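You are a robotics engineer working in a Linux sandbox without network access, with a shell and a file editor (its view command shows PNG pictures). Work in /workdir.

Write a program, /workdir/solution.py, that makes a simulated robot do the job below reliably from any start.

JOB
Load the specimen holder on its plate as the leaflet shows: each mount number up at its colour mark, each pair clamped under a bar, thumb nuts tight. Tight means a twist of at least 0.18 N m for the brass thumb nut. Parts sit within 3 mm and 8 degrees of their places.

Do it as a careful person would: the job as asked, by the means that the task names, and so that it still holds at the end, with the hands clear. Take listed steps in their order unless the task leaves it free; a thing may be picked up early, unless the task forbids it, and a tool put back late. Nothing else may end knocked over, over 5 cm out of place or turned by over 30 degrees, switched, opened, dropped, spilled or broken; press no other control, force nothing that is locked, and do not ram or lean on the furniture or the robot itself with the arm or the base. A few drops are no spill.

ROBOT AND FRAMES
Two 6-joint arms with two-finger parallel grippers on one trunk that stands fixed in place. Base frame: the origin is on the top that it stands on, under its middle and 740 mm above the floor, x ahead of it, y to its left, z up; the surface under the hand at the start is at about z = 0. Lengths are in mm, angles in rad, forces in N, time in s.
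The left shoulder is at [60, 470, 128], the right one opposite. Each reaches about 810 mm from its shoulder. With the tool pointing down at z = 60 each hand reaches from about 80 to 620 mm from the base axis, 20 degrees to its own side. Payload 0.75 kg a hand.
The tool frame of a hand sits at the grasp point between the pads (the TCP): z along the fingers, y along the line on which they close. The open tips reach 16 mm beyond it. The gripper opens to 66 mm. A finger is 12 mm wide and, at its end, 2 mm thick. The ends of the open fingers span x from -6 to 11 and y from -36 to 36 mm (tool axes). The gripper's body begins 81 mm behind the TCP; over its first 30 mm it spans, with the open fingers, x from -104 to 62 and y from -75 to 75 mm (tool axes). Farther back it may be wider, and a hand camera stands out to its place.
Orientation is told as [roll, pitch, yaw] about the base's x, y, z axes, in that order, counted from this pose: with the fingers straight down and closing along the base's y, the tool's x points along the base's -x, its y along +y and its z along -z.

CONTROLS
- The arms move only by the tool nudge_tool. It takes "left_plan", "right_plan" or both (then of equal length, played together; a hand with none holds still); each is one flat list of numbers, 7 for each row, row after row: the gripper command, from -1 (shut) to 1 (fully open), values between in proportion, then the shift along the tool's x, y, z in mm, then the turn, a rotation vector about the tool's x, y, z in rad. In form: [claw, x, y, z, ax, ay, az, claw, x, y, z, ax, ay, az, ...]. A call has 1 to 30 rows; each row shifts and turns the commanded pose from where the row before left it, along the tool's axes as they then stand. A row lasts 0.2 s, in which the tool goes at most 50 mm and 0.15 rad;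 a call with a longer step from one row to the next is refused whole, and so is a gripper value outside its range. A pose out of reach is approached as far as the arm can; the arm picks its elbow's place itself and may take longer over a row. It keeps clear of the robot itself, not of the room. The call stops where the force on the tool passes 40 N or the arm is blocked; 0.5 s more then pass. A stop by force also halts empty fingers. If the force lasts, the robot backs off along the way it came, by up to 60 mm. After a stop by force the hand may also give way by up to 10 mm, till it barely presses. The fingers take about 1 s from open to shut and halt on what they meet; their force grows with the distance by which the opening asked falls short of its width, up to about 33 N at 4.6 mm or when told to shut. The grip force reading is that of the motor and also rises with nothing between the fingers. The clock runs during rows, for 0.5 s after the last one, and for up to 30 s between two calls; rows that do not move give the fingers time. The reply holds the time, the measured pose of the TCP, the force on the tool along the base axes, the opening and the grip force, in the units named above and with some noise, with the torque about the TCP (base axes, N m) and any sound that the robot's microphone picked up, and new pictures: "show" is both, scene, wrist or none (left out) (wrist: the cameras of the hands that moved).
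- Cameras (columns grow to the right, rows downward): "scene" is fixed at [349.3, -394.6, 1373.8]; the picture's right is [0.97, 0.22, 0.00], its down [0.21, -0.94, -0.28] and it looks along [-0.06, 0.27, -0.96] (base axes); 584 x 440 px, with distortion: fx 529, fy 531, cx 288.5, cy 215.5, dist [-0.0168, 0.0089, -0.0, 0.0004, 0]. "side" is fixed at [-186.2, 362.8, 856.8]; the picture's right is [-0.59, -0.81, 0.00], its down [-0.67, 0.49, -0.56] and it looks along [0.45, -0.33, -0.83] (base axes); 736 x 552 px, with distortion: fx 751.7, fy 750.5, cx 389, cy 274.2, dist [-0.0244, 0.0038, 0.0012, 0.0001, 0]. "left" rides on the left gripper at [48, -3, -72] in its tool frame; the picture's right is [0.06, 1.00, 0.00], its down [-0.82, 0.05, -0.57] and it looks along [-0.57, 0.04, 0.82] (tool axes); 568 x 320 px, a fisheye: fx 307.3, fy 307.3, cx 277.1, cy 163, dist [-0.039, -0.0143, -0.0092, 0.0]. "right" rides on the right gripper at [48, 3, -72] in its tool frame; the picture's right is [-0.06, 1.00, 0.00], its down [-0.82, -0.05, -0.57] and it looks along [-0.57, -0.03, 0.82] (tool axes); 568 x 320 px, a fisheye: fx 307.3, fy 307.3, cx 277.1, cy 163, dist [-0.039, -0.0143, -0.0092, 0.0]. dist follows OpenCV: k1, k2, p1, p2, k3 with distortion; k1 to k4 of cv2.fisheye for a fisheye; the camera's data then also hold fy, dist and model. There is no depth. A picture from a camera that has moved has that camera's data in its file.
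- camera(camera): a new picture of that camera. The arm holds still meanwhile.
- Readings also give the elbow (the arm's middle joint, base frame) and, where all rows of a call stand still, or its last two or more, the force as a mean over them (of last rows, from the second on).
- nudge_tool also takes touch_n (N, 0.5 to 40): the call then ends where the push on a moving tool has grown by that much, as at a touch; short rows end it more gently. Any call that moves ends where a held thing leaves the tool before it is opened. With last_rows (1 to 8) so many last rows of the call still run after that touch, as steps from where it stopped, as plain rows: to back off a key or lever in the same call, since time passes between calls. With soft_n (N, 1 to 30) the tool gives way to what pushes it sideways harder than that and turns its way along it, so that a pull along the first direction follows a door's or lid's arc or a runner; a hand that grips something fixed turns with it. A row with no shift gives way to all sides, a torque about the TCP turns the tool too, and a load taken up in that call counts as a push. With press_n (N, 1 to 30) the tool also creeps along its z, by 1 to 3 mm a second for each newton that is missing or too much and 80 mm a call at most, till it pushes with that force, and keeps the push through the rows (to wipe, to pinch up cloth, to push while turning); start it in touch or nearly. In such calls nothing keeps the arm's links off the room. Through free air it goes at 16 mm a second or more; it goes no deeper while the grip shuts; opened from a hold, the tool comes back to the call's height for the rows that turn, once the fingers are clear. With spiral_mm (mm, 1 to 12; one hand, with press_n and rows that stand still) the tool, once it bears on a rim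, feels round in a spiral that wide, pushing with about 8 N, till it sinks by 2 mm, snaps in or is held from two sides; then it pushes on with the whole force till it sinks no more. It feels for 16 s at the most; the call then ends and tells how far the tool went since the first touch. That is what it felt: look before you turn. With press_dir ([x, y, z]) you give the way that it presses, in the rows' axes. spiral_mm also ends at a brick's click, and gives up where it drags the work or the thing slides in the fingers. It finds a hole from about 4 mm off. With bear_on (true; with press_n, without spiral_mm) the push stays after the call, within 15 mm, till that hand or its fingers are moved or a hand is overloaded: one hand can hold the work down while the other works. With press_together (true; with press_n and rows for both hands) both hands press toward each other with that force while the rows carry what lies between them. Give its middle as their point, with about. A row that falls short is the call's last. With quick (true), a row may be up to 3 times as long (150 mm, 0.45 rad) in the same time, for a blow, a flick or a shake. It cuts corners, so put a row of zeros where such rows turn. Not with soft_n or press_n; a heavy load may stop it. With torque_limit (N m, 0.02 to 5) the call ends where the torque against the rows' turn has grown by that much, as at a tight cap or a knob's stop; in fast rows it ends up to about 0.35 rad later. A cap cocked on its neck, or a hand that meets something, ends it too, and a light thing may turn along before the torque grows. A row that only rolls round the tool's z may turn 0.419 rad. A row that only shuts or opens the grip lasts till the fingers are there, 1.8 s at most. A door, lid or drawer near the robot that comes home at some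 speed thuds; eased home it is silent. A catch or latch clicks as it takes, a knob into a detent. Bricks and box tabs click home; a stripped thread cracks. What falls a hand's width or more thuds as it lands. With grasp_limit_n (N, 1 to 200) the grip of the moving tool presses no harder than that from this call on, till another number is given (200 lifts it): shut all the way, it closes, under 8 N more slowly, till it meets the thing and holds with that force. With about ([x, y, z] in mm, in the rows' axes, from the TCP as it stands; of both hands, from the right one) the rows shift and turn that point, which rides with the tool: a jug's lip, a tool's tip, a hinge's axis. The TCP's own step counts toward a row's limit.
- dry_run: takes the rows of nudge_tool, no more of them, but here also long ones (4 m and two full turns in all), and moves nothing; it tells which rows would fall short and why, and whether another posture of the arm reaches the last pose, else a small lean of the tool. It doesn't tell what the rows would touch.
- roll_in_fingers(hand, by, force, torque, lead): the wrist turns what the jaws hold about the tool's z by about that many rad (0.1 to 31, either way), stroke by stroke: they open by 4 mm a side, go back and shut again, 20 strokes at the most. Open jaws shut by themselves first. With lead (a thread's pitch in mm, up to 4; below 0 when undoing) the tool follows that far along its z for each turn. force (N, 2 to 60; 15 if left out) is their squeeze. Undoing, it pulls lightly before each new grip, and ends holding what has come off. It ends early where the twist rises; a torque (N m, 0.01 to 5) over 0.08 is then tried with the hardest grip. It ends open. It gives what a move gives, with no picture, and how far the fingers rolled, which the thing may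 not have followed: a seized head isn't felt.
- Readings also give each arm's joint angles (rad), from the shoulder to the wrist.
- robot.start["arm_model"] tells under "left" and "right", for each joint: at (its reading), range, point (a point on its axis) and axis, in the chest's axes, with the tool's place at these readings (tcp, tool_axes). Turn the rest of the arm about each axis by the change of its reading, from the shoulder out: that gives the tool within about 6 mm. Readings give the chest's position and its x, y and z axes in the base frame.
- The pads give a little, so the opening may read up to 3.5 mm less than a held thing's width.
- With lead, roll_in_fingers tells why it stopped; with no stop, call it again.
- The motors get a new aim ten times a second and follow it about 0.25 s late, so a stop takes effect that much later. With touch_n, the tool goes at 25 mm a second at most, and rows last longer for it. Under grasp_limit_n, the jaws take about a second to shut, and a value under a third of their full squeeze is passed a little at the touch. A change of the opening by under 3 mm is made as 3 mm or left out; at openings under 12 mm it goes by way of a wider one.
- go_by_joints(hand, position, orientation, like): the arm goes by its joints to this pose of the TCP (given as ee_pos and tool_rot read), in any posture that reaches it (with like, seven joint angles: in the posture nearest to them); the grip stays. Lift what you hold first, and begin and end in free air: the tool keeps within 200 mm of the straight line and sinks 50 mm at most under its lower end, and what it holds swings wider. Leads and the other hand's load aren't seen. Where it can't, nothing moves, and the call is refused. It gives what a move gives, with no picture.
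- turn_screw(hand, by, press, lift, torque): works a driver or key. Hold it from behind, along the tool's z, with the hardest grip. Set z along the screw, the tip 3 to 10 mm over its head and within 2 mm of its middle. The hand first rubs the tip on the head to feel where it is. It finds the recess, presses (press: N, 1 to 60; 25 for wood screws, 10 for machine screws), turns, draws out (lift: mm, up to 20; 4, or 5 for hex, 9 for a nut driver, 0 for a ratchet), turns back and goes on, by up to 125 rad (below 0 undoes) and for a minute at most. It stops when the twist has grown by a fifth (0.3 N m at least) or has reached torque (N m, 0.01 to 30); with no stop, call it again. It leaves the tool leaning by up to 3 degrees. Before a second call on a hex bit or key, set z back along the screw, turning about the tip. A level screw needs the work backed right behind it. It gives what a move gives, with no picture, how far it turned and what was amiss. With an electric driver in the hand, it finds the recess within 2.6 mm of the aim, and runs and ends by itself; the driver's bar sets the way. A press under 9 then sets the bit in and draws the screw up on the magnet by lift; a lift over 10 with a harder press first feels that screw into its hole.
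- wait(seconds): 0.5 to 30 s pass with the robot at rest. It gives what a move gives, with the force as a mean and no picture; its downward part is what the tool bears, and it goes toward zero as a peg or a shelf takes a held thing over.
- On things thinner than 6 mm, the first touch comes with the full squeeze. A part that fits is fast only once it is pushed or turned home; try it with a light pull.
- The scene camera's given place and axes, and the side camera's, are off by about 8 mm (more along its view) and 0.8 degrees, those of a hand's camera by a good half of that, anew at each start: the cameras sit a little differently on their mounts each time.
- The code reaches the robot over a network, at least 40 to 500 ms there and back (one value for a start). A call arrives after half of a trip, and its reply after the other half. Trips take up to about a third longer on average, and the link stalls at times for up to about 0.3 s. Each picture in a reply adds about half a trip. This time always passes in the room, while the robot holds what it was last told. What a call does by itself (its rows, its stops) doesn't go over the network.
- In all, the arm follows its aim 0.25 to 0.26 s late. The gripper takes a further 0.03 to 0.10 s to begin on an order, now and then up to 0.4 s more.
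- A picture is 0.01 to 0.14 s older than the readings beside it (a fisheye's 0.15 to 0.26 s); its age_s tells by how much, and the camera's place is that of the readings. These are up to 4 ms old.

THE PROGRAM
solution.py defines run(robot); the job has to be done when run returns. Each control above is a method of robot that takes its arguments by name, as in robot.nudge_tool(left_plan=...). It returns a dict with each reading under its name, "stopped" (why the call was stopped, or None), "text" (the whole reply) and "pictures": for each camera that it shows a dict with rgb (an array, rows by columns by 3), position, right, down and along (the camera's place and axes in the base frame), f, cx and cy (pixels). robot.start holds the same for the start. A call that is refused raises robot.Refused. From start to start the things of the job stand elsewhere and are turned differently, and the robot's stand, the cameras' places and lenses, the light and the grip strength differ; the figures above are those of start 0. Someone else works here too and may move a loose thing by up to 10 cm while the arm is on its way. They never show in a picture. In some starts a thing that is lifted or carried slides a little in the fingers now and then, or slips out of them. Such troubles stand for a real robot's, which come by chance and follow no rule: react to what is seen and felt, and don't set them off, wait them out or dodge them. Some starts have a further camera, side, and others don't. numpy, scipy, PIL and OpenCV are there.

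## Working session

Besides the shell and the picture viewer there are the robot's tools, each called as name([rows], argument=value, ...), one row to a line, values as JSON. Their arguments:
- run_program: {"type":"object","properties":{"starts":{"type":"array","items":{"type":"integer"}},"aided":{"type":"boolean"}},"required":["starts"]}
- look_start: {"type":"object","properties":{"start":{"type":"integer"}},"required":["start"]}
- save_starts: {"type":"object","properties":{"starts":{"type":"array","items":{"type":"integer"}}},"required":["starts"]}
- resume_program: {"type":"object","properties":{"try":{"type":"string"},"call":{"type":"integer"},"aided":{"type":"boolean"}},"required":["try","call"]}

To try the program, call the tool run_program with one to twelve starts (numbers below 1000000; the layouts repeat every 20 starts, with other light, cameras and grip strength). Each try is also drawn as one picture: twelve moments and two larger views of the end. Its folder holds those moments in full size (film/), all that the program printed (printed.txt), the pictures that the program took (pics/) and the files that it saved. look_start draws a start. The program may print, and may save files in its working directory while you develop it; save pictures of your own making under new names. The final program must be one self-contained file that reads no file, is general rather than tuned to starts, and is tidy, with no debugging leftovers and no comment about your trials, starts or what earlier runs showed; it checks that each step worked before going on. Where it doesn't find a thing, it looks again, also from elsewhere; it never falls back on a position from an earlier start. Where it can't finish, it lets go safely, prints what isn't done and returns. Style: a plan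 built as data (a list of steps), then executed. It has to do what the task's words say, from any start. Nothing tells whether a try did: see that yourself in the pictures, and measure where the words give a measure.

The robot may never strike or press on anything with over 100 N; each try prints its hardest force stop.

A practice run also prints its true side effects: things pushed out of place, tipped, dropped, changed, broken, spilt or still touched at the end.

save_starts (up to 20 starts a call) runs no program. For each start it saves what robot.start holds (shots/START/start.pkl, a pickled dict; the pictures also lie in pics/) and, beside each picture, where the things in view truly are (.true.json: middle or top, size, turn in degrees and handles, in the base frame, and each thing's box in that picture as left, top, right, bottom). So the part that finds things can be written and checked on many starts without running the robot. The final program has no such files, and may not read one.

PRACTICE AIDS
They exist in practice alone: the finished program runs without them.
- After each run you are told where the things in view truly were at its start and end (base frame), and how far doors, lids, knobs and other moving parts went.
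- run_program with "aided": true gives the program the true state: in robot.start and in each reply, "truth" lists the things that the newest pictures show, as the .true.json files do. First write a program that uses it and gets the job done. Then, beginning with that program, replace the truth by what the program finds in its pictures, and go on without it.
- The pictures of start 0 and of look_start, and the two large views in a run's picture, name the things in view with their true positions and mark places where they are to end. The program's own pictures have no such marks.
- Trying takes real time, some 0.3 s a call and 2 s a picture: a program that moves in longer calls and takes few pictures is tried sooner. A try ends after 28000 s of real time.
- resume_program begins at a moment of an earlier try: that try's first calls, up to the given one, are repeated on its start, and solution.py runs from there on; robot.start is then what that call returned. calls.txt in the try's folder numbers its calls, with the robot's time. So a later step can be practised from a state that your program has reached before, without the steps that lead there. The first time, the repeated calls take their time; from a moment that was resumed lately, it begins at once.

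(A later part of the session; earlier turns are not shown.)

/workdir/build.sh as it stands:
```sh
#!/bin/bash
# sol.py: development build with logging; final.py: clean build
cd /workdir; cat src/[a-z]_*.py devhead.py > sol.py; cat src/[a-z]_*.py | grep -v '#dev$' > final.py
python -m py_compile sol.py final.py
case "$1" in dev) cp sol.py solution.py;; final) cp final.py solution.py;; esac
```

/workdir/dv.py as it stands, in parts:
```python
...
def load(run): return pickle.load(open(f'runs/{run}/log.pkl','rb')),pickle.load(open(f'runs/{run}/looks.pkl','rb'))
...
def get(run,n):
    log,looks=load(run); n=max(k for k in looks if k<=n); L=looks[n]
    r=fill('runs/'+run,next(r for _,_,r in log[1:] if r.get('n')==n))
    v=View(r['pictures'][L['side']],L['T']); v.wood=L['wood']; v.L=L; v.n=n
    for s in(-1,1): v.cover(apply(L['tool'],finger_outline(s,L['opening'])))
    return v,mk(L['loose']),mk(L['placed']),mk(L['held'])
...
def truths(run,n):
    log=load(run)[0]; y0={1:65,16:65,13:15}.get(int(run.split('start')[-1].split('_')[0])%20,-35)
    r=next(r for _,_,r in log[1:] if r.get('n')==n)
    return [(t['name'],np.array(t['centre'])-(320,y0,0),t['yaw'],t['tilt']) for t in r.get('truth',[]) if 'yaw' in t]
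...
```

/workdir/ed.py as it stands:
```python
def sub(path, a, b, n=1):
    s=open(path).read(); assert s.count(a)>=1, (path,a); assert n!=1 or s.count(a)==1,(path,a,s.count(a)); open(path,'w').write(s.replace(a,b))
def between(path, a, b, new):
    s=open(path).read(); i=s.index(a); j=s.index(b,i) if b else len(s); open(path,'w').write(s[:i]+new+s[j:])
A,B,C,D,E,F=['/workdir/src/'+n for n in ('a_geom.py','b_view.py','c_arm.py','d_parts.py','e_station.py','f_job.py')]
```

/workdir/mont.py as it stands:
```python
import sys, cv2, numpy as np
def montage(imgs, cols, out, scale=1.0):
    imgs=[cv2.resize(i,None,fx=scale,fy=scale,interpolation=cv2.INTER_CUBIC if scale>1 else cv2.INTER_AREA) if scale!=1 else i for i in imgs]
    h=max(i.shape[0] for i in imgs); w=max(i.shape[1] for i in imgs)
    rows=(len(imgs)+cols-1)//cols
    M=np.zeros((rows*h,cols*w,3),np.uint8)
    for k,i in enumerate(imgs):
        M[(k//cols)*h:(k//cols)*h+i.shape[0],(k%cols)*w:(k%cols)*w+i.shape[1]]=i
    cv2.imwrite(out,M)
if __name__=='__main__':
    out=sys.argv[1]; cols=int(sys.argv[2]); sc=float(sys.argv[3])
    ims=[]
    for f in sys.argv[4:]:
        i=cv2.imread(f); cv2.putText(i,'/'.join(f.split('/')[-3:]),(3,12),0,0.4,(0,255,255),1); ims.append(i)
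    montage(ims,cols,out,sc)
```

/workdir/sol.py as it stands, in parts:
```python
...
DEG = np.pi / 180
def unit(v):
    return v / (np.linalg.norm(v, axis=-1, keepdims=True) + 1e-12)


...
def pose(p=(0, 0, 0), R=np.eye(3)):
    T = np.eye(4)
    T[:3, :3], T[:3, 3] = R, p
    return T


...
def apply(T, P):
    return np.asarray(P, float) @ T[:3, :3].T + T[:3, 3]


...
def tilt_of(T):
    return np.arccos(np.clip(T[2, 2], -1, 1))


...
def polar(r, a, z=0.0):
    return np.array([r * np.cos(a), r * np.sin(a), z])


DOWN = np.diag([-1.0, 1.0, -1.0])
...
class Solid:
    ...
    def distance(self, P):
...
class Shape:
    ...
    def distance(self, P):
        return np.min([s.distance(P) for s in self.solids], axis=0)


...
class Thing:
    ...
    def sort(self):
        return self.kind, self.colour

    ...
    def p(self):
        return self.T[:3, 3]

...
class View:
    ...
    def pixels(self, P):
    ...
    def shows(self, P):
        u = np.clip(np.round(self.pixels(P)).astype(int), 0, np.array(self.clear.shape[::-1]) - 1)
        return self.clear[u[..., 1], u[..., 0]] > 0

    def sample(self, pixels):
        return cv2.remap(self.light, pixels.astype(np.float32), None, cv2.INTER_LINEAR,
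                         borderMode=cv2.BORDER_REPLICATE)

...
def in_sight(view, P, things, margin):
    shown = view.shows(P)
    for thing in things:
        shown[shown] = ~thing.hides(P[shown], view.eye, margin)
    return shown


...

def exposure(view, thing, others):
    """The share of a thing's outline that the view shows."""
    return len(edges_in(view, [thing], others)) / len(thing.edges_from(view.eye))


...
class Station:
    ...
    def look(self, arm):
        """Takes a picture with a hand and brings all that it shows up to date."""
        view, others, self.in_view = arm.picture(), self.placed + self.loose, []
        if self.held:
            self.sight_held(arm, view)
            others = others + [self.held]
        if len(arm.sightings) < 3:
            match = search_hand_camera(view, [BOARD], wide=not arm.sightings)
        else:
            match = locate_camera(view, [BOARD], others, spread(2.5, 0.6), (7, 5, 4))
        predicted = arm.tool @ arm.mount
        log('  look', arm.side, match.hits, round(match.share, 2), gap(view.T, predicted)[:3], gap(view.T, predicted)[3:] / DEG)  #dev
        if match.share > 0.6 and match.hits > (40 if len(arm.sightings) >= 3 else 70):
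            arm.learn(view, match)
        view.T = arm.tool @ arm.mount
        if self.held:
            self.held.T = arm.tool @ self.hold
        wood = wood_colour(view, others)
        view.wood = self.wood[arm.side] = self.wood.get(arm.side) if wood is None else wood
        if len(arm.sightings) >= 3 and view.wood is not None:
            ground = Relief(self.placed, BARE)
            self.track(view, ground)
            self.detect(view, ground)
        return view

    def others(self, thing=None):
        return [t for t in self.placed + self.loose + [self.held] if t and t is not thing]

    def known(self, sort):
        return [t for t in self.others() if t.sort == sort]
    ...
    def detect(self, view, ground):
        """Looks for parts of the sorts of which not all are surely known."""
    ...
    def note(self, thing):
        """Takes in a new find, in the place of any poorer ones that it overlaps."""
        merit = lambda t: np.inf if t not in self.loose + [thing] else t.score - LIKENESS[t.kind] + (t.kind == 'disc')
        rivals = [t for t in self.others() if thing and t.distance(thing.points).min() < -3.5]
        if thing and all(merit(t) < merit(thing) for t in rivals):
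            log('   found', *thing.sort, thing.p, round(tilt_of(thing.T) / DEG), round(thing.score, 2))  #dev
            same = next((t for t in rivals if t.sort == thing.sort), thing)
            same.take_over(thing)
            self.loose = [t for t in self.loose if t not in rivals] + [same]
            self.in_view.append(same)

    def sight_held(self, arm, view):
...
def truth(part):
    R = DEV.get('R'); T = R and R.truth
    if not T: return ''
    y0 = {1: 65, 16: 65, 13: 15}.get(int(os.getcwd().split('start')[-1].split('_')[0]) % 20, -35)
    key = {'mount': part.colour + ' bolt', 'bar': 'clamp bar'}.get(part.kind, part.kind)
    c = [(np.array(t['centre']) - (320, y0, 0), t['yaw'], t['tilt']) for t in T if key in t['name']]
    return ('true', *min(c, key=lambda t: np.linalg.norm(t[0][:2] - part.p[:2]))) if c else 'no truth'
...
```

```bash
cd /workdir && ./build.sh dev && cat u1.py && cat > n1.py <<'EOF'
from dv import *
import sys
def face(v,t):
    # the end that faces the camera, rectified
    s=np.sign((v.eye-t.p)@t.T[:3,2])
    g=np.arange(-15,15.01,.5); x,y=np.meshgrid(g,g)
    P=apply(t.T,np.dstack([x,y,11*s+0*x]))
    return v.sample(v.pixels(P)), v.shows(P), P
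out=[]
for run in ['024_start14','024_start15','024_start3','025_start12','025_start13','025_start17','029_start17','024_start16','025_start19']:
    log,looks=load(run)
    for n in sorted(looks):
        v,loose,placed,held=get(run,n)
        tr=truths(run,n)
        for t in loose:
            if t.kind!='mount' or t.score<.72: continue
            d=np.linalg.norm(t.p-v.eye)
            if d>260: continue
            im,sh,P=face(v,t)
            if sh.mean()<.9: continue
            c=[x for x in tr if 'bolt' in x[0] and np.linalg.norm(x[1][:2]-t.p[:2])<6]
            if not c: continue
            out.append(dict(run=run,n=n,colour=t.colour,d=d,im=im,tilt=c[0][3],cos=abs(unit(v.eye-t.p)@t.T[:3,2]),wood=v.wood,T=t.T))
pickle.dump(out,open('faces.pkl','wb')); print(len(out), sum(o['tilt']>120 for o in out))
EOF
time python n1.py
```

```text
from sol import *
import pickle, time, json, glob
from mont import montage
np.set_printoptions(precision=2,suppress=True,linewidth=200)
def draw(v,E,s=1,im=None,col=(0,255,255)):
    if im is None: im=cv2.resize(v.rgb[...,::-1],None,fx=s,fy=s,interpolation=cv2.INTER_CUBIC)
    for u in v.pixels(E[:,:3]): cv2.circle(im,(int((u[0]+.5)*s*4-2),int((u[1]+.5)*s*4-2)),3,col,-1,cv2.LINE_AA,2)
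    return im
def given(p): return from_axes(p['position'],[p['right'],p['down'],p['along']])
if __name__=='__main__':
  ims=[]
  for i in range(20):
    s=pickle.load(open(f'shots/{i}/start.pkl','rb'))
    for cam in('scene','side'):
        p=s['pictures'][cam]; t=time.time()
        G=given(p); v=View(p,shifted(G,[-320,0,0]))
        search_camera(v,[BOARD],[lambda T,x=x,y=y,a=a:flat((x,y,0),a*DEG)@T for x in(-60,60) for y in range(-240,241,120) for a in range(-12,13,3)],44)
        search_camera(v,[BOARD],[lambda T,z=z,a=a:flat((0,0,z),a*DEG)@T for z in(-30,0,30) for a in (-1.5,0,1.5)],10)
        m=locate_camera(v,[BOARD],[],spread(60,3))
        B=G@inv(v.T)
        print(i,cam,m.hits,m.tried,B[:3,3],rotvec(B[:3,:3])/DEG,round(time.time()-t,2))
        if cam=='scene' and i<6: ims.append(draw(v,edges_in(v,[BOARD])))
  montage(ims,3,'v/m.png')
173 4
real	0m8.800s
user	0m7.435s
sys	0m0.439s
```

```bash
cd /workdir && cat > n2.py <<'EOF'
from u1 import *
F=pickle.load(open('faces.pkl','rb'))
rng=np.random.default_rng(0)
sel=[o for o in F if o['tilt']>120]+[F[i] for i in rng.choice(len(F),56,replace=False)]
ims=[]
for o in sel:
    im=(np.clip(o['im'],0,1)**(1/2.2)*255).astype(np.uint8)[...,::-1]
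    im=cv2.resize(im,None,fx=2,fy=2,interpolation=cv2.INTER_CUBIC)
    cv2.putText(im,'%d %d'%(o['d'],o['tilt']),(1,10),0,.35,(0,255,255),1); ims.append(im)
montage(ims,10,'v/m.png')
EOF
python n2.py
```

```text
(no output)
```

View /workdir/v/m.png

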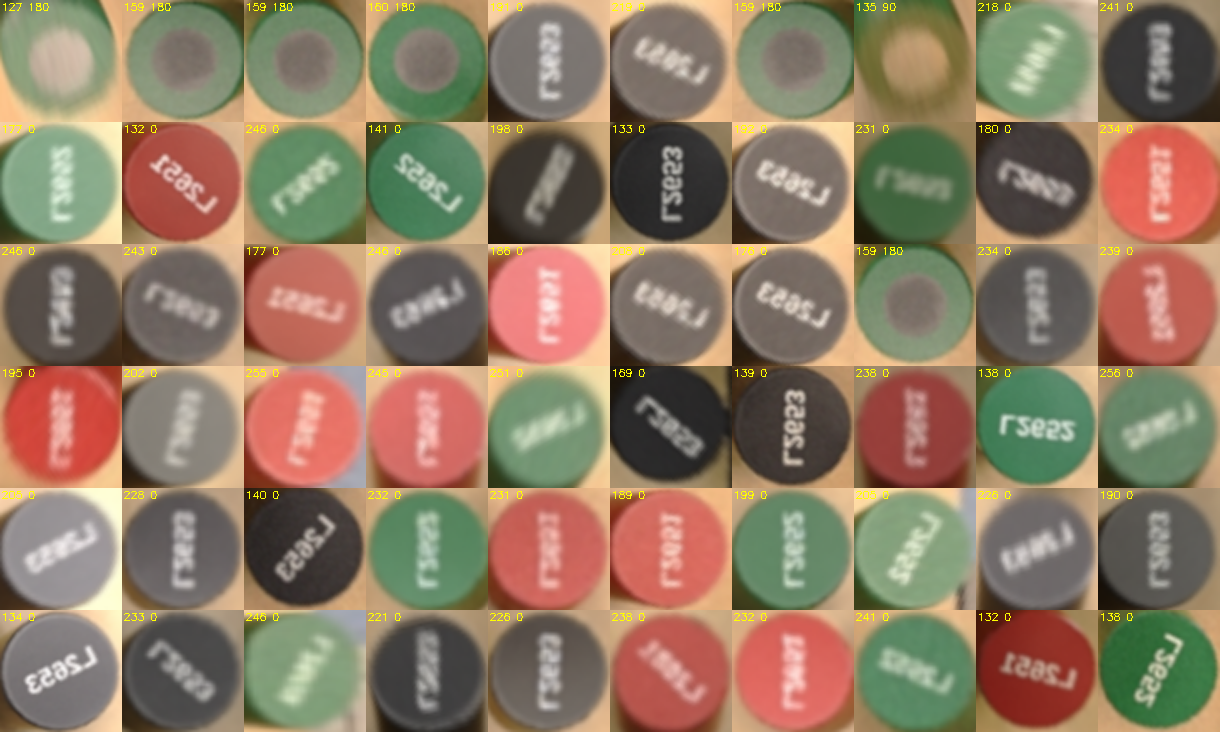

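```bash
cd /workdir && cat > n3.py <<'EOF'
from u1 import *
F=pickle.load(open('faces.pkl','rb'))
a=np.arange(24)*2*np.pi/24
res=[]
for o in F:
    L=np.log(o['im']+0.02)
    px=np.array([[(30+2*r*np.cos(t),30+2*r*np.sin(t)) for t in a] for r in (4.5,5.5,6.5)],np.float32)
    s=cv2.remap(L,px,None,cv2.INTER_LINEAR).mean(0)
    h=np.abs((s*np.exp(2j*a)[:,None]).mean(0)).max()
    res.append((round(float(h),3),o['colour'],int(o['d']),int(o['tilt']),round(o['cos'],2),o['run'],o['n']))
res.sort()
for r in res[:22]: print(r)
print(np.percentile([r[0] for r in res],[25,50,75]))
EOF
python n3.py
```

```text
(0.003, 'green', 160, 180, 0.92, '029_start17', 95)
(0.008, 'green', 127, 180, 0.33, '029_start17', 88)
(0.008, 'green', 159, 180, 0.92, '029_start17', 92)
(0.009, 'green', 159, 180, 0.9, '029_start17', 90)
(0.03, 'green', 135, 90, 0.29, '029_start17', 74)
(0.146, 'black', 202, 0, 0.69, '024_start3', 28)
(0.157, 'red', 242, 0, 0.6, '029_start17', 95)
(0.158, 'red', 186, 0, 0.78, '024_start14', 28)
(0.16, 'black', 205, 0, 0.71, '024_start14', 28)
(0.16, 'red', 235, 0, 0.62, '029_start17', 92)
(0.164, 'green', 246, 0, 0.59, '029_start17', 100)
(0.164, 'red', 186, 0, 0.79, '025_start12', 28)
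(0.165, 'black', 213, 0, 0.71, '024_start15', 28)
(0.165, 'black', 233, 0, 0.69, '025_start12', 85)
(0.169, 'green', 177, 0, 0.72, '024_start15', 64)
(0.172, 'green', 183, 0, 0.69, '025_start12', 80)
(0.174, 'black', 243, 0, 0.92, '025_start12', 32)
(0.175, 'red', 195, 0, 0.78, '024_start15', 28)
(0.176, 'green', 205, 0, 0.71, '029_start17', 102)
(0.188, 'black', 134, 0, 0.91, '024_start14', 63)
(0.19, 'red', 189, 0, 0.8, '025_start17', 28)
(0.191, 'red', 255, 0, 0.88, '025_start17', 34)
[0.22 0.27 0.34]
```

```bash
cd /workdir && cp -r src bak/src_029 && cat > e.py <<'EOF'
from ed import *
sub(D,'''def exposure(view, thing, others):''','''def is_reversed(view, mount, others):
    """Whether the view shows a mount's number where its steel face was thought to be, or the other way round."""
    facing, angles = unit(view.eye - mount.p) @ mount.T[:3, 2], np.arange(24) * np.pi / 12
    P = apply(mount.T, [[polar(r, a, 11 * np.sign(facing)) for a in angles] for r in (4.5, 5.5, 6.5, 12)])
    if abs(facing) < 0.25 or not in_sight(view, P[2], others, 1).all():
        return False
    shade = np.log(view.sample(view.pixels(P)) + 0.02)
    strip = np.abs(np.exp(2j * angles) @ shade[:3].mean(0)).max() / len(angles)
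    inset = np.abs(shade[:3].mean((0, 1)) - np.median(shade[3], axis=0)).max()
    return strip > 0.1 if facing < 0 else strip < 0.05 and inset > 0.15


def exposure(view, thing, others):''')
sub(E,'''            self.detect(view, ground)
        return view
''','''            self.detect(view, ground)
            for thing in self.in_view:
                if thing.kind == 'mount' and is_reversed(view, thing, self.others(thing)):
                    log('   reversed', thing.colour, thing.p, truth(thing))  #dev
                    thing.T = thing.T @ pose(R=DOWN)
        return view
''')
sub(E,'''        rivals = [t for t in self.others() if thing and t.distance(thing.points).min() < -3.5]
''','''        in_pocket = lambda t: t in self.loose and 'disc' in (t.kind, thing.kind) and np.linalg.norm(t.p - thing.p) < 60
        rivals = [t for t in self.others() if thing and (t.distance(thing.points).min() < -3.5 or in_pocket(t))]
''')
sub(E,'''            self.in_view.append(same)
''','''            self.in_view = [t for t in self.in_view if t not in rivals] + [same]
''')
EOF
python e.py && ./build.sh dev && cat > n4.py <<'EOF'
from dv import *
for run in ['024_start14','024_start15','024_start3','025_start12','025_start13','025_start17','029_start17','024_start16','025_start19']:
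    log,looks=load(run); c=0
    for n in sorted(looks):
        v,loose,placed,held=get(run,n)
        for t in loose:
            if t.kind!='mount' or np.linalg.norm(t.p-v.eye)>260 or exposure(v,t,[])<.6: continue
            c+=1
            if is_reversed(v,t,[o for o in loose+placed+held if o is not t]): print(run,n,t.colour,t.p,round(tilt_of(t.T)/DEG),[x for x in truths(run,n) if np.linalg.norm(x[1][:2]-t.p[:2])<8])
    print(run,c)
EOF
python n4.py
```

```text
024_start14 25
024_start15 23
024_start3 28
025_start12 24
025_start13 25
025_start17 32
029_start17 59 green [ -74.69 -267.08   22.78] 180 [('green bolt section mount', array([ -74., -267.,   23.]), -40.0, 0)]
029_start17 71 green [ -63.13 -259.3    26.94] 90 [('green bolt section mount', array([ -63., -260.,   27.]), -135.0, 90)]
029_start17 74 green [ -62.17 -260.39   26.93] 90 [('green bolt section mount', array([ -63., -260.,   27.]), -135.0, 90)]
029_start17 88 green [ -63.75 -260.57   22.88] 0 [('green bolt section mount', array([ -63., -261.,   23.]), -133.0, 180)]
029_start17 90 green [ -63.23 -260.69   23.2 ] 2 [('green bolt section mount', array([ -63., -261.,   23.]), -133.0, 180)]
029_start17 92 green [ -63.56 -260.82   23.02] 0 [('green bolt section mount', array([ -63., -261.,   23.]), -133.0, 180)]
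029_start17 95 green [ -63.43 -260.36   23.01] 0 [('green bolt section mount', array([ -63., -261.,   23.]), -133.0, 180)]
029_start17 100 green [ -63.59 -261.24   23.13] 2 [('green bolt section mount', array([ -63., -261.,   23.]), -133.0, 180)]
029_start17 28
024_start16 11
025_start19 24
```

run_program(starts=[16,19,20,21,22,24,25,26,27,28], aided=true)

```text
start 16: the program ran to its end; ended at 1471 s after 858 calls; force stops 0; side effects: none; picture: runs/030_start16/film.png
truly, at the start (base frame, mm): six-place holder disc middle [320.0, 260.0, 41.0], turned -90.0 degrees; red bolt section mount middle [250.0, -75.0, 23.0], turned 22.0 degrees; red bolt section mount middle [453.0, -228.0, 17.0], turned 38.0 degrees; mount clamp bar middle [265.0, 400.0, 25.0], turned -90.0 degrees; green bolt section mount middle [362.0, -156.0, 23.0], turned -21.0 degrees; green bolt section mount middle [300.0, -217.0, 23.0], turned 163.0 degrees; mount clamp bar middle [320.0, 400.0, 25.0], turned -90.0 degrees; black bolt section mount middle [360.0, -75.0, 23.0], turned -90.0 degrees; black bolt section mount middle [270.0, -135.0, 23.0], turned -90.0 degrees; mount clamp bar middle [375.0, 400.0, 25.0], turned -90.0 degrees; brass thumb nut middle [242.0, -268.0, 20.0], turned -78.0 degrees; brass thumb nut middle [329.0, -314.0, 20.0], turned 37.0 degrees; brass thumb nut middle [442.0, -350.0, 13.0], turned -167.0 degrees; orange cloth middle [279.0, -432.0, 22.0], its own corners [[346.0, -405.0, 17.0], [326.0, -517.0, 22.0], [333.0, -461.0, 52.0], [242.0, -346.0, 1.0]], 22% lying open; loading plate middle [320.0, 65.0, 26.0], turned -90.0 degrees; specimen holder work board middle [310.0, 65.0, 10.0], turned -90.0 degrees
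truly, at the end (base frame, mm): six-place holder disc middle [320.0, 66.0, 45.0], turned -91.0 degrees; red bolt section mount middle [281.0, 88.0, 38.0], turned -95.0 degrees; red bolt section mount middle [280.0, 44.0, 38.0], turned 106.0 degrees; mount clamp bar middle [338.0, 32.0, 54.0], turned -151.0 degrees; green bolt section mount middle [358.0, 42.0, 38.0], turned 23.0 degrees; green bolt section mount middle [319.0, 21.0, 38.0], turned 121.0 degrees; mount clamp bar middle [340.0, 99.0, 54.0], turned -31.0 degrees; black bolt section mount middle [359.0, 87.0, 38.0], turned 77.0 degrees; black bolt section mount middle [320.0, 111.0, 38.0], turned 148.0 degrees; mount clamp bar middle [280.0, 66.0, 54.0], turned -92.0 degrees; brass thumb nut middle [281.0, 66.0, 66.0], turned 126.0 degrees; brass thumb nut middle [339.0, 31.0, 66.0], turned -158.0 degrees; brass thumb nut middle [340.0, 99.0, 66.0], turned -135.0 degrees; orange cloth middle [279.0, -432.0, 22.0], its own corners [[346.0, -405.0, 17.0], [326.0, -517.0, 22.0], [333.0, -461.0, 52.0], [242.0, -346.0, 1.0]], 22% lying open; specimen holder work board middle [310.0, 65.0, 10.0], turned -90.0 degrees; loading plate middle [320.0, 65.0, 26.0], turned -90.0 degrees
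nut onto the stud over the green pair: the right arm was stopped (stopped in row 15 (right hand): the held thing left the tool; the commanded pose is now the measured one)
nut onto the stud over the green pair: the right arm was stopped (stopped in row 11 (right hand): the held thing left the tool; the commanded pose is now the measured one)

start 19: the program ran to its end; ended at 1228 s after 859 calls; force stops 0; side effects: none; picture: runs/030_start19/film.png
truly, at the start (base frame, mm): six-place holder disc middle [320.0, 160.0, 41.0], turned -90.0 degrees; red bolt section mount middle [270.0, -175.0, 23.0], turned -90.0 degrees; red bolt section mount middle [396.0, -293.0, 23.0], turned 79.0 degrees; mount clamp bar middle [265.0, 300.0, 25.0], turned -90.0 degrees; green bolt section mount middle [360.0, -235.0, 23.0], turned -90.0 degrees; green bolt section mount middle [270.0, -295.0, 23.0], turned -90.0 degrees; mount clamp bar middle [320.0, 300.0, 25.0], turned -90.0 degrees; black bolt section mount middle [405.0, -182.0, 23.0], turned 41.0 degrees; black bolt section mount middle [270.0, -235.0, 23.0], turned -90.0 degrees; mount clamp bar middle [375.0, 300.0, 25.0], turned -90.0 degrees; brass thumb nut middle [207.0, -379.0, 20.0], turned 174.0 degrees; brass thumb nut middle [314.0, -348.0, 20.0], turned -31.0 degrees; brass thumb nut middle [365.0, -415.0, 20.0], turned 139.0 degrees; loading plate middle [320.0, -35.0, 26.0], turned -90.0 degrees; specimen holder work board middle [310.0, -35.0, 10.0], turned -90.0 degrees; specimen holder leaflet middle [545.0, -35.0, 133.0], turned -90.0 degrees
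truly, at the end (base frame, mm): six-place holder disc middle [320.0, -36.0, 45.0], turned -91.0 degrees; red bolt section mount middle [280.0, -58.0, 38.0], turned -89.0 degrees; red bolt section mount middle [281.0, -13.0, 38.0], turned 154.0 degrees; mount clamp bar middle [280.0, -35.0, 54.0], turned -91.0 degrees; green bolt section mount middle [319.0, -81.0, 38.0], turned -122.0 degrees; green bolt section mount middle [358.0, -59.0, 38.0], turned -76.0 degrees; mount clamp bar middle [339.0, -70.0, 54.0], turned 29.0 degrees; black bolt section mount middle [321.0, 9.0, 38.0], turned -21.0 degrees; black bolt section mount middle [359.0, -14.0, 38.0], turned -17.0 degrees; mount clamp bar middle [339.0, -3.0, 54.0], turned -30.0 degrees; brass thumb nut middle [281.0, -36.0, 66.0], turned 5.0 degrees; brass thumb nut middle [339.0, -70.0, 66.0], turned 131.0 degrees; brass thumb nut middle [340.0, -2.0, 66.0], turned -77.0 degrees; orange cloth middle [279.0, -532.0, 22.0], its own corners [[346.0, -505.0, 17.0], [326.0, -617.0, 22.0], [333.0, -561.0, 52.0], [242.0, -446.0, 1.0]], 22% lying open; loading plate middle [320.0, -36.0, 26.0], turned -90.0 degrees; specimen holder work board middle [310.0, -36.0, 10.0], turned -90.0 degrees
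bar over the red pair: the left arm was stopped (stopped in row 7 (left hand): the held thing left the tool; the commanded pose is now the measured one)
bar over the green pair: the left arm was stopped (stopped in row 5 (left hand): the held thing left the tool; the commanded pose is now the measured one)
bar over the green pair: the left arm was stopped (stopped in row 24 (left hand): the held thing left the tool; the commanded pose is now the measured one)
nut onto the stud over the red pair: the right arm was stopped (stopped in row 6 (right hand): the held thing left the tool; the commanded pose is now the measured one)
nut onto the stud over the black pair: the right arm was stopped (stopped in row 6 (right hand): the held thing left the tool; the commanded pose is now the measured one)

start 20: the program ran to its end; ended at 1322 s after 852 calls; force stops 0; side effects: none; picture: runs/030_start20/film.png
truly, at the start (base frame, mm): six-place holder disc middle [320.0, 160.0, 41.0], turned -90.0 degrees; red bolt section mount middle [254.0, -186.0, 23.0], turned -54.0 degrees; red bolt section mount middle [424.0, -277.0, 23.0], turned 18.0 degrees; mount clamp bar middle [265.0, 300.0, 25.0], turned -90.0 degrees; green bolt section mount middle [357.0, -225.0, 23.0], turned -34.0 degrees; green bolt section mount middle [248.0, -335.0, 23.0], turned -45.0 degrees; mount clamp bar middle [320.0, 300.0, 25.0], turned -90.0 degrees; black bolt section mount middle [380.0, -165.0, 23.0], turned 109.0 degrees; black bolt section mount middle [270.0, -235.0, 23.0], turned -90.0 degrees; mount clamp bar middle [375.0, 300.0, 25.0], turned -90.0 degrees; brass thumb nut middle [231.0, -418.0, 20.0], turned -14.0 degrees; brass thumb nut middle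 [320.0, -365.0, 20.0], turned -90.0 degrees; brass thumb nut middle [419.0, -410.0, 20.0], turned -91.0 degrees; loading plate middle [320.0, -35.0, 26.0], turned -90.0 degrees; specimen holder work board middle [310.0, -35.0, 10.0], turned -90.0 degrees; specimen holder leaflet middle [545.0, -35.0, 133.0], turned -90.0 degrees
truly, at the end (base frame, mm): six-place holder disc middle [320.0, -35.0, 45.0], turned -91.0 degrees; red bolt section mount middle [280.0, -58.0, 38.0], turned -35.0 degrees; red bolt section mount middle [281.0, -12.0, 38.0], turned -87.0 degrees; mount clamp bar middle [281.0, -36.0, 54.0], turned -91.0 degrees; green bolt section mount middle [319.0, -80.0, 38.0], turned -79.0 degrees; green bolt section mount middle [359.0, -58.0, 38.0], turned -60.0 degrees; mount clamp bar middle [339.0, -69.0, 54.0], turned -151.0 degrees; black bolt section mount middle [359.0, -13.0, 38.0], turned -176.0 degrees; black bolt section mount middle [321.0, 10.0, 38.0], turned -136.0 degrees; mount clamp bar middle [340.0, -2.0, 54.0], turned -30.0 degrees; brass thumb nut middle [339.0, -69.0, 66.0], turned 128.0 degrees; brass thumb nut middle [340.0, -2.0, 66.0], turned 55.0 degrees; brass thumb nut middle [281.0, -35.0, 66.0], turned -21.0 degrees; orange cloth middle [279.0, -532.0, 22.0], its own corners [[346.0, -505.0, 17.0], [326.0, -617.0, 22.0], [333.0, -561.0, 52.0], [242.0, -446.0, 1.0]], 22% lying open; loading plate middle [320.0, -36.0, 26.0], turned -90.0 degrees; specimen holder work board middle [310.0, -35.0, 10.0], turned -90.0 degrees
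nut onto the stud over the green pair: the right arm was stopped (stopped in row 11 (right hand): the held thing left the tool; the commanded pose is now the measured one)

start 21: the program ran to its end; ended at 1241 s after 828 calls; force stops 0; side effects: none; picture: runs/030_start21/film.png
truly, at the start (base frame, mm): six-place holder disc middle [320.0, 260.0, 41.0], turned -90.0 degrees; red bolt section mount middle [301.0, -57.0, 23.0], turned -46.0 degrees; red bolt section mount middle [363.0, -214.0, 23.0], turned 38.0 degrees; mount clamp bar middle [265.0, 400.0, 25.0], turned -90.0 degrees; green bolt section mount middle [360.0, -135.0, 23.0], turned -90.0 degrees; green bolt section mount middle [251.0, -192.0, 23.0], turned 7.0 degrees; mount clamp bar middle [320.0, 400.0, 25.0], turned -90.0 degrees; black bolt section mount middle [366.0, -86.0, 23.0], turned -108.0 degrees; black bolt section mount middle [270.0, -135.0, 23.0], turned -90.0 degrees; mount clamp bar middle [375.0, 400.0, 25.0], turned -90.0 degrees; brass thumb nut middle [260.0, -265.0, 20.0], turned -90.0 degrees; brass thumb nut middle [337.0, -284.0, 20.0], turned -55.0 degrees; brass thumb nut middle [426.0, -271.0, 20.0], turned 126.0 degrees; loading plate middle [320.0, 65.0, 26.0], turned -90.0 degrees; specimen holder work board middle [310.0, 65.0, 10.0], turned -90.0 degrees; specimen holder leaflet middle [545.0, 65.0, 133.0], turned -90.0 degrees
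truly, at the end (base frame, mm): six-place holder disc middle [320.0, 65.0, 45.0], turned -91.0 degrees; red bolt section mount middle [281.0, 88.0, 38.0], turned -49.0 degrees; red bolt section mount middle [281.0, 43.0, 38.0], turned 52.0 degrees; mount clamp bar middle [340.0, 98.0, 54.0], turned 149.0 degrees; green bolt section mount middle [319.0, 20.0, 38.0], turned -136.0 degrees; green bolt section mount middle [359.0, 42.0, 38.0], turned 81.0 degrees; mount clamp bar middle [339.0, 31.0, 54.0], turned 29.0 degrees; black bolt section mount middle [360.0, 87.0, 38.0], turned -53.0 degrees; black bolt section mount middle [321.0, 110.0, 38.0], turned 87.0 degrees; mount clamp bar middle [281.0, 65.0, 54.0], turned -91.0 degrees; brass thumb nut middle [340.0, 98.0, 66.0], turned 113.0 degrees; brass thumb nut middle [281.0, 66.0, 66.0], turned 153.0 degrees; brass thumb nut middle [339.0, 31.0, 66.0], turned -92.0 degrees; orange cloth middle [279.0, -432.0, 22.0], its own corners [[346.0, -405.0, 17.0], [326.0, -517.0, 22.0], [333.0, -461.0, 52.0], [242.0, -346.0, 1.0]], 22% lying open; specimen holder work board middle [310.0, 65.0, 10.0], turned -90.0 degrees; loading plate middle [320.0, 65.0, 26.0], turned -90.0 degrees
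black mount 1 into its pocket: the hand has no room at its seat
bar over the red pair: the left arm was stopped (stopped in row 19 (left hand): the held thing left the tool; the commanded pose is now the measured one)

start 22: the program ran to its end; ended at 1117 s after 795 calls; force stops 0; side effects: none; picture: runs/030_start22/film.png
truly, at the start (base frame, mm): six-place holder disc middle [320.0, 160.0, 41.0], turned -90.0 degrees; red bolt section mount middle [255.0, -179.0, 23.0], turned 81.0 degrees; red bolt section mount middle [407.0, -284.0, 23.0], turned -54.0 degrees; mount clamp bar middle [265.0, 300.0, 25.0], turned -90.0 degrees; green bolt section mount middle [405.0, -206.0, 23.0], turned 85.0 degrees; green bolt section mount middle [305.0, -290.0, 23.0], turned -103.0 degrees; mount clamp bar middle [320.0, 300.0, 25.0], turned -90.0 degrees; black bolt section mount middle [360.0, -175.0, 23.0], turned -90.0 degrees; black bolt section mount middle [270.0, -235.0, 23.0], turned -90.0 degrees; mount clamp bar middle [375.0, 300.0, 25.0], turned -90.0 degrees; brass thumb nut middle [267.0, -377.0, 20.0], turned 158.0 degrees; brass thumb nut middle [331.0, -418.0, 20.0], turned -153.0 degrees; brass thumb nut middle [378.0, -424.0, 20.0], turned 177.0 degrees; loading plate middle [320.0, -35.0, 26.0], turned -90.0 degrees; specimen holder work board middle [310.0, -35.0, 10.0], turned -90.0 degrees; specimen holder leaflet middle [545.0, -35.0, 133.0], turned -90.0 degrees
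truly, at the end (base frame, mm): six-place holder disc middle [320.0, -35.0, 45.0], turned -91.0 degrees; red bolt section mount middle [281.0, -12.0, 38.0], turned 140.0 degrees; red bolt section mount middle [280.0, -57.0, 38.0], turned -9.0 degrees; mount clamp bar middle [281.0, -35.0, 54.0], turned -91.0 degrees; green bolt section mount middle [358.0, -58.0, 38.0], turned 70.0 degrees; green bolt section mount middle [319.0, -80.0, 38.0], turned -161.0 degrees; mount clamp bar middle [339.0, -69.0, 54.0], turned -151.0 degrees; black bolt section mount middle [320.0, 10.0, 38.0], turned -121.0 degrees; black bolt section mount middle [359.0, -13.0, 38.0], turned -13.0 degrees; mount clamp bar middle [339.0, -2.0, 54.0], turned -30.0 degrees; brass thumb nut middle [281.0, -35.0, 66.0], turned -118.0 degrees; brass thumb nut middle [339.0, -69.0, 66.0], turned 5.0 degrees; brass thumb nut middle [340.0, -2.0, 66.0], turned 8.0 degrees; orange cloth middle [279.0, -532.0, 22.0], its own corners [[346.0, -505.0, 17.0], [326.0, -617.0, 22.0], [333.0, -561.0, 52.0], [242.0, -446.0, 1.0]], 22% lying open; loading plate middle [320.0, -36.0, 26.0], turned -90.0 degrees; specimen holder work board middle [310.0, -35.0, 10.0], turned -90.0 degrees
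green mount 1 into its pocket: the right arm was stopped (stopped in row 13 (right hand): the held thing left the tool; the commanded pose is now the measured one)
nut onto the stud over the red pair: the right arm was stopped (stopped in row 12 (right hand): the held thing left the tool; the commanded pose is now the measured one)
nut onto the stud over the red pair: the right arm was stopped (stopped in row 6 (right hand): the held thing left the tool; the commanded pose is now the measured one)

start 24: the program ran to its end; ended at 1148 s after 790 calls; force stops 0; side effects: none; picture: runs/030_start24/film.png
truly, at the start (base frame, mm): six-place holder disc middle [320.0, 160.0, 41.0], turned -90.0 degrees; red bolt section mount middle [278.0, -160.0, 23.0], turned -18.0 degrees; red bolt section mount middle [414.0, -265.0, 23.0], turned 159.0 degrees; mount clamp bar middle [265.0, 300.0, 25.0], turned -90.0 degrees; green bolt section mount middle [360.0, -235.0, 23.0], turned -90.0 degrees; green bolt section mount middle [249.0, -306.0, 23.0], turned 144.0 degrees; mount clamp bar middle [320.0, 300.0, 25.0], turned -90.0 degrees; black bolt section mount middle [374.0, -189.0, 23.0], turned 73.0 degrees; black bolt section mount middle [270.0, -235.0, 23.0], turned -90.0 degrees; mount clamp bar middle [375.0, 300.0, 25.0], turned -90.0 degrees; brass thumb nut middle [249.0, -412.0, 20.0], turned 134.0 degrees; brass thumb nut middle [300.0, -368.0, 20.0], turned 171.0 degrees; brass thumb nut middle [370.0, -403.0, 20.0], turned 12.0 degrees; loading plate middle [320.0, -35.0, 26.0], turned -90.0 degrees; specimen holder work board middle [310.0, -35.0, 10.0], turned -90.0 degrees; specimen holder leaflet middle [545.0, -35.0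, 133.0], turned -90.0 degrees
truly, at the end (base frame, mm): six-place holder disc middle [319.0, -35.0, 45.0], turned -91.0 degrees; red bolt section mount middle [281.0, -12.0, 38.0], turned -20.0 degrees; red bolt section mount middle [280.0, -57.0, 38.0], turned -96.0 degrees; mount clamp bar middle [280.0, -35.0, 54.0], turned -91.0 degrees; green bolt section mount middle [319.0, -80.0, 38.0], turned -136.0 degrees; green bolt section mount middle [357.0, -58.0, 38.0], turned 157.0 degrees; mount clamp bar middle [338.0, -68.0, 54.0], turned -151.0 degrees; black bolt section mount middle [358.0, -13.0, 38.0], turned 147.0 degrees; black bolt section mount middle [320.0, 10.0, 38.0], turned -150.0 degrees; mount clamp bar middle [339.0, -2.0, 54.0], turned -32.0 degrees; brass thumb nut middle [339.0, -1.0, 66.0], turned -154.0 degrees; brass thumb nut middle [280.0, -34.0, 66.0], turned -114.0 degrees; brass thumb nut middle [338.0, -69.0, 66.0], turned -160.0 degrees; orange cloth middle [279.0, -532.0, 22.0], its own corners [[346.0, -505.0, 17.0], [326.0, -617.0, 22.0], [333.0, -561.0, 52.0], [242.0, -446.0, 1.0]], 22% lying open; loading plate middle [320.0, -35.0, 26.0], turned -90.0 degrees; specimen holder work board middle [310.0, -35.0, 10.0], turned -90.0 degrees

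start 25: the program ran to its end; ended at 1063 s after 781 calls; force stops 0; side effects: none; picture: runs/030_start25/film.png
truly, at the start (base frame, mm): six-place holder disc middle [320.0, 160.0, 41.0], turned -90.0 degrees; red bolt section mount middle [270.0, -175.0, 23.0], turned -90.0 degrees; red bolt section mount middle [360.0, -295.0, 23.0], turned -90.0 degrees; mount clamp bar middle [265.0, 300.0, 25.0], turned -90.0 degrees; green bolt section mount middle [360.0, -235.0, 23.0], turned -90.0 degrees; green bolt section mount middle [251.0, -287.0, 23.0], turned -24.0 degrees; mount clamp bar middle [320.0, 300.0, 25.0], turned -90.0 degrees; black bolt section mount middle [412.0, -173.0, 23.0], turned -158.0 degrees; black bolt section mount middle [270.0, -235.0, 23.0], turned -90.0 degrees; mount clamp bar middle [375.0, 300.0, 25.0], turned -90.0 degrees; brass thumb nut middle [285.0, -361.0, 20.0], turned 71.0 degrees; brass thumb nut middle [336.0, -416.0, 20.0], turned 94.0 degrees; brass thumb nut middle [408.0, -320.0, 20.0], turned -90.0 degrees; loading plate middle [320.0, -35.0, 26.0], turned -90.0 degrees; specimen holder work board middle [310.0, -35.0, 10.0], turned -90.0 degrees; specimen holder leaflet middle [545.0, -35.0, 133.0], turned -90.0 degrees
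truly, at the end (base frame, mm): six-place holder disc middle [319.0, -36.0, 45.0], turned -91.0 degrees; red bolt section mount middle [280.0, -58.0, 38.0], turned -88.0 degrees; red bolt section mount middle [281.0, -13.0, 38.0], turned -62.0 degrees; mount clamp bar middle [280.0, -36.0, 54.0], turned -91.0 degrees; green bolt section mount middle [319.0, -80.0, 38.0], turned -121.0 degrees; green bolt section mount middle [358.0, -59.0, 38.0], turned -10.0 degrees; mount clamp bar middle [339.0, -69.0, 54.0], turned -151.0 degrees; black bolt section mount middle [320.0, 9.0, 38.0], turned 112.0 degrees; black bolt section mount middle [358.0, -14.0, 38.0], turned -17.0 degrees; mount clamp bar middle [339.0, -3.0, 54.0], turned -30.0 degrees; brass thumb nut middle [338.0, -70.0, 66.0], turned -127.0 degrees; brass thumb nut middle [339.0, -2.0, 66.0], turned -150.0 degrees; brass thumb nut middle [280.0, -35.0, 66.0], turned -25.0 degrees; orange cloth middle [279.0, -532.0, 22.0], its own corners [[346.0, -505.0, 17.0], [326.0, -617.0, 22.0], [333.0, -561.0, 52.0], [242.0, -446.0, 1.0]], 22% lying open; loading plate middle [319.0, -36.0, 26.0], turned -90.0 degrees; specimen holder work board middle [310.0, -35.0, 10.0], turned -90.0 degrees

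start 26: the program ran to its end; ended at 1040 s after 730 calls; force stops 0; side effects: none; picture: runs/030_start26/film.png
truly, at the start (base frame, mm): six-place holder disc middle [320.0, 160.0, 41.0], turned -90.0 degrees; red bolt section mount middle [247.0, -169.0, 23.0], turned -116.0 degrees; red bolt section mount middle [409.0, -270.0, 23.0], turned 109.0 degrees; mount clamp bar middle [265.0, 300.0, 25.0], turned -90.0 degrees; green bolt section mount middle [360.0, -235.0, 23.0], turned -90.0 degrees; green bolt section mount middle [270.0, -295.0, 23.0], turned -90.0 degrees; mount clamp bar middle [320.0, 300.0, 25.0], turned -90.0 degrees; black bolt section mount middle [360.0, -175.0, 23.0], turned -90.0 degrees; black bolt section mount middle [270.0, -235.0, 23.0], turned -90.0 degrees; mount clamp bar middle [375.0, 300.0, 25.0], turned -90.0 degrees; brass thumb nut middle [301.0, -377.0, 20.0], turned 51.0 degrees; brass thumb nut middle [317.0, -316.0, 20.0], turned 104.0 degrees; brass thumb nut middle [407.0, -351.0, 20.0], turned -147.0 degrees; loading plate middle [320.0, -35.0, 26.0], turned -90.0 degrees; specimen holder work board middle [310.0, -35.0, 10.0], turned -90.0 degrees; specimen holder leaflet middle [545.0, -35.0, 133.0], turned -90.0 degrees
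truly, at the end (base frame, mm): six-place holder disc middle [319.0, -36.0, 45.0], turned -91.0 degrees; red bolt section mount middle [281.0, -13.0, 38.0], turned -118.0 degrees; red bolt section mount middle [280.0, -58.0, 38.0], turned 153.0 degrees; mount clamp bar middle [339.0, -69.0, 54.0], turned -150.0 degrees; green bolt section mount middle [358.0, -58.0, 38.0], turned -62.0 degrees; green bolt section mount middle [319.0, -80.0, 38.0], turned -125.0 degrees; mount clamp bar middle [280.0, -35.0, 54.0], turned -90.0 degrees; black bolt section mount middle [320.0, 9.0, 38.0], turned -127.0 degrees; black bolt section mount middle [358.0, -14.0, 38.0], turned -18.0 degrees; mount clamp bar middle [339.0, -2.0, 54.0], turned -31.0 degrees; brass thumb nut middle [339.0, -2.0, 66.0], turned -104.0 degrees; brass thumb nut middle [338.0, -70.0, 66.0], turned -101.0 degrees; brass thumb nut middle [280.0, -35.0, 66.0], turned 42.0 degrees; orange cloth middle [279.0, -532.0, 22.0], its own corners [[346.0, -505.0, 17.0], [326.0, -617.0, 22.0], [333.0, -561.0, 52.0], [242.0, -446.0, 1.0]], 22% lying open; loading plate middle [320.0, -36.0, 26.0], turned -90.0 degrees; specimen holder work board middle [310.0, -35.0, 10.0], turned -90.0 degrees
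bar over the green pair: the left arm was stopped (stopped in row 6 (left hand): the held thing left the tool; the commanded pose is now the measured one)

start 27: the program ran to its end; ended at 1374 s after 748 calls; force stops 0; side effects: none; picture: runs/030_start27/film.png
truly, at the start (base frame, mm): six-place holder disc middle [320.0, 160.0, 41.0], turned -90.0 degrees; red bolt section mount middle [291.0, -167.0, 23.0], turned -126.0 degrees; red bolt section mount middle [360.0, -295.0, 23.0], turned -90.0 degrees; mount clamp bar middle [265.0, 300.0, 25.0], turned -90.0 degrees; green bolt section mount middle [386.0, -244.0, 23.0], turned -117.0 degrees; green bolt section mount middle [300.0, -323.0, 23.0], turned 140.0 degrees; mount clamp bar middle [320.0, 300.0, 25.0], turned -90.0 degrees; black bolt section mount middle [346.0, -157.0, 23.0], turned -122.0 degrees; black bolt section mount middle [270.0, -235.0, 23.0], turned -90.0 degrees; mount clamp bar middle [375.0, 300.0, 25.0], turned -90.0 degrees; brass thumb nut middle [215.0, -360.0, 20.0], turned 92.0 degrees; brass thumb nut middle [331.0, -398.0, 20.0], turned 155.0 degrees; brass thumb nut middle [388.0, -387.0, 20.0], turned -78.0 degrees; loading plate middle [320.0, -35.0, 26.0], turned -90.0 degrees; specimen holder work board middle [310.0, -35.0, 10.0], turned -90.0 degrees; specimen holder leaflet middle [545.0, -35.0, 133.0], turned -90.0 degrees
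truly, at the end (base frame, mm): six-place holder disc middle [320.0, -36.0, 45.0], turned -91.0 degrees; red bolt section mount middle [280.0, -57.0, 38.0], turned -126.0 degrees; red bolt section mount middle [281.0, -13.0, 38.0], turned -62.0 degrees; mount clamp bar middle [280.0, -35.0, 54.0], turned -91.0 degrees; green bolt section mount middle [358.0, -59.0, 38.0], turned -85.0 degrees; green bolt section mount middle [319.0, -81.0, 38.0], turned 110.0 degrees; mount clamp bar middle [339.0, -69.0, 54.0], turned -151.0 degrees; black bolt section mount middle [359.0, -14.0, 38.0], turned -50.0 degrees; black bolt section mount middle [321.0, 10.0, 38.0], turned -134.0 degrees; mount clamp bar middle [340.0, -3.0, 54.0], turned -31.0 degrees; brass thumb nut middle [339.0, -70.0, 66.0], turned -107.0 degrees; brass thumb nut middle [340.0, -2.0, 66.0], turned -144.0 degrees; brass thumb nut middle [281.0, -35.0, 66.0], turned 119.0 degrees; orange cloth middle [279.0, -532.0, 22.0], its own corners [[346.0, -505.0, 17.0], [326.0, -617.0, 22.0], [333.0, -561.0, 52.0], [242.0, -446.0, 1.0]], 22% lying open; loading plate middle [320.0, -36.0, 26.0], turned -90.0 degrees; specimen holder work board middle [310.0, -35.0, 10.0], turned -90.0 degrees

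start 28: the program ran to its end; ended at 1322 s after 750 calls; force stops 0; side effects: none; picture: runs/030_start28/film.png
truly, at the start (base frame, mm): six-place holder disc middle [320.0, 160.0, 41.0], turned -90.0 degrees; red bolt section mount middle [253.0, -149.0, 23.0], turned -156.0 degrees; red bolt section mount middle [383.0, -318.0, 23.0], turned -179.0 degrees; mount clamp bar middle [265.0, 300.0, 25.0], turned -90.0 degrees; green bolt section mount middle [400.0, -230.0, 23.0], turned -131.0 degrees; green bolt section mount middle [270.0, -295.0, 23.0], turned -90.0 degrees; mount clamp bar middle [320.0, 300.0, 25.0], turned -90.0 degrees; black bolt section mount middle [402.0, -175.0, 23.0], turned -111.0 degrees; black bolt section mount middle [287.0, -236.0, 23.0], turned 22.0 degrees; mount clamp bar middle [375.0, 300.0, 25.0], turned -90.0 degrees; brass thumb nut middle [208.0, -335.0, 20.0], turned -74.0 degrees; brass thumb nut middle [330.0, -402.0, 20.0], turned 124.0 degrees; brass thumb nut middle [398.0, -407.0, 20.0], turned 106.0 degrees; loading plate middle [320.0, -35.0, 26.0], turned -90.0 degrees; specimen holder work board middle [310.0, -35.0, 10.0], turned -90.0 degrees; specimen holder leaflet middle [545.0, -35.0, 133.0], turned -90.0 degrees
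truly, at the end (base frame, mm): six-place holder disc middle [320.0, -35.0, 45.0], turned -91.0 degrees; red bolt section mount middle [281.0, -12.0, 38.0], turned -158.0 degrees; red bolt section mount middle [281.0, -57.0, 38.0], turned -148.0 degrees; mount clamp bar middle [281.0, -35.0, 54.0], turned -90.0 degrees; green bolt section mount middle [358.0, -58.0, 38.0], turned -70.0 degrees; green bolt section mount middle [319.0, -80.0, 38.0], turned -135.0 degrees; mount clamp bar middle [338.0, -69.0, 54.0], turned -151.0 degrees; black bolt section mount middle [320.0, 10.0, 38.0], turned 176.0 degrees; black bolt section mount middle [359.0, -13.0, 38.0], turned 92.0 degrees; mount clamp bar middle [339.0, -1.0, 54.0], turned -31.0 degrees; brass thumb nut middle [281.0, -34.0, 66.0], turned -35.0 degrees; brass thumb nut middle [338.0, -69.0, 66.0], turned -82.0 degrees; brass thumb nut middle [340.0, -2.0, 66.0], turned -146.0 degrees; orange cloth middle [279.0, -532.0, 22.0], its own corners [[346.0, -505.0, 17.0], [326.0, -617.0, 22.0], [333.0, -561.0, 52.0], [242.0, -446.0, 1.0]], 22% lying open; loading plate middle [320.0, -35.0, 26.0], turned -90.0 degrees; specimen holder work board middle [310.0, -35.0, 10.0], turned -90.0 degrees
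```

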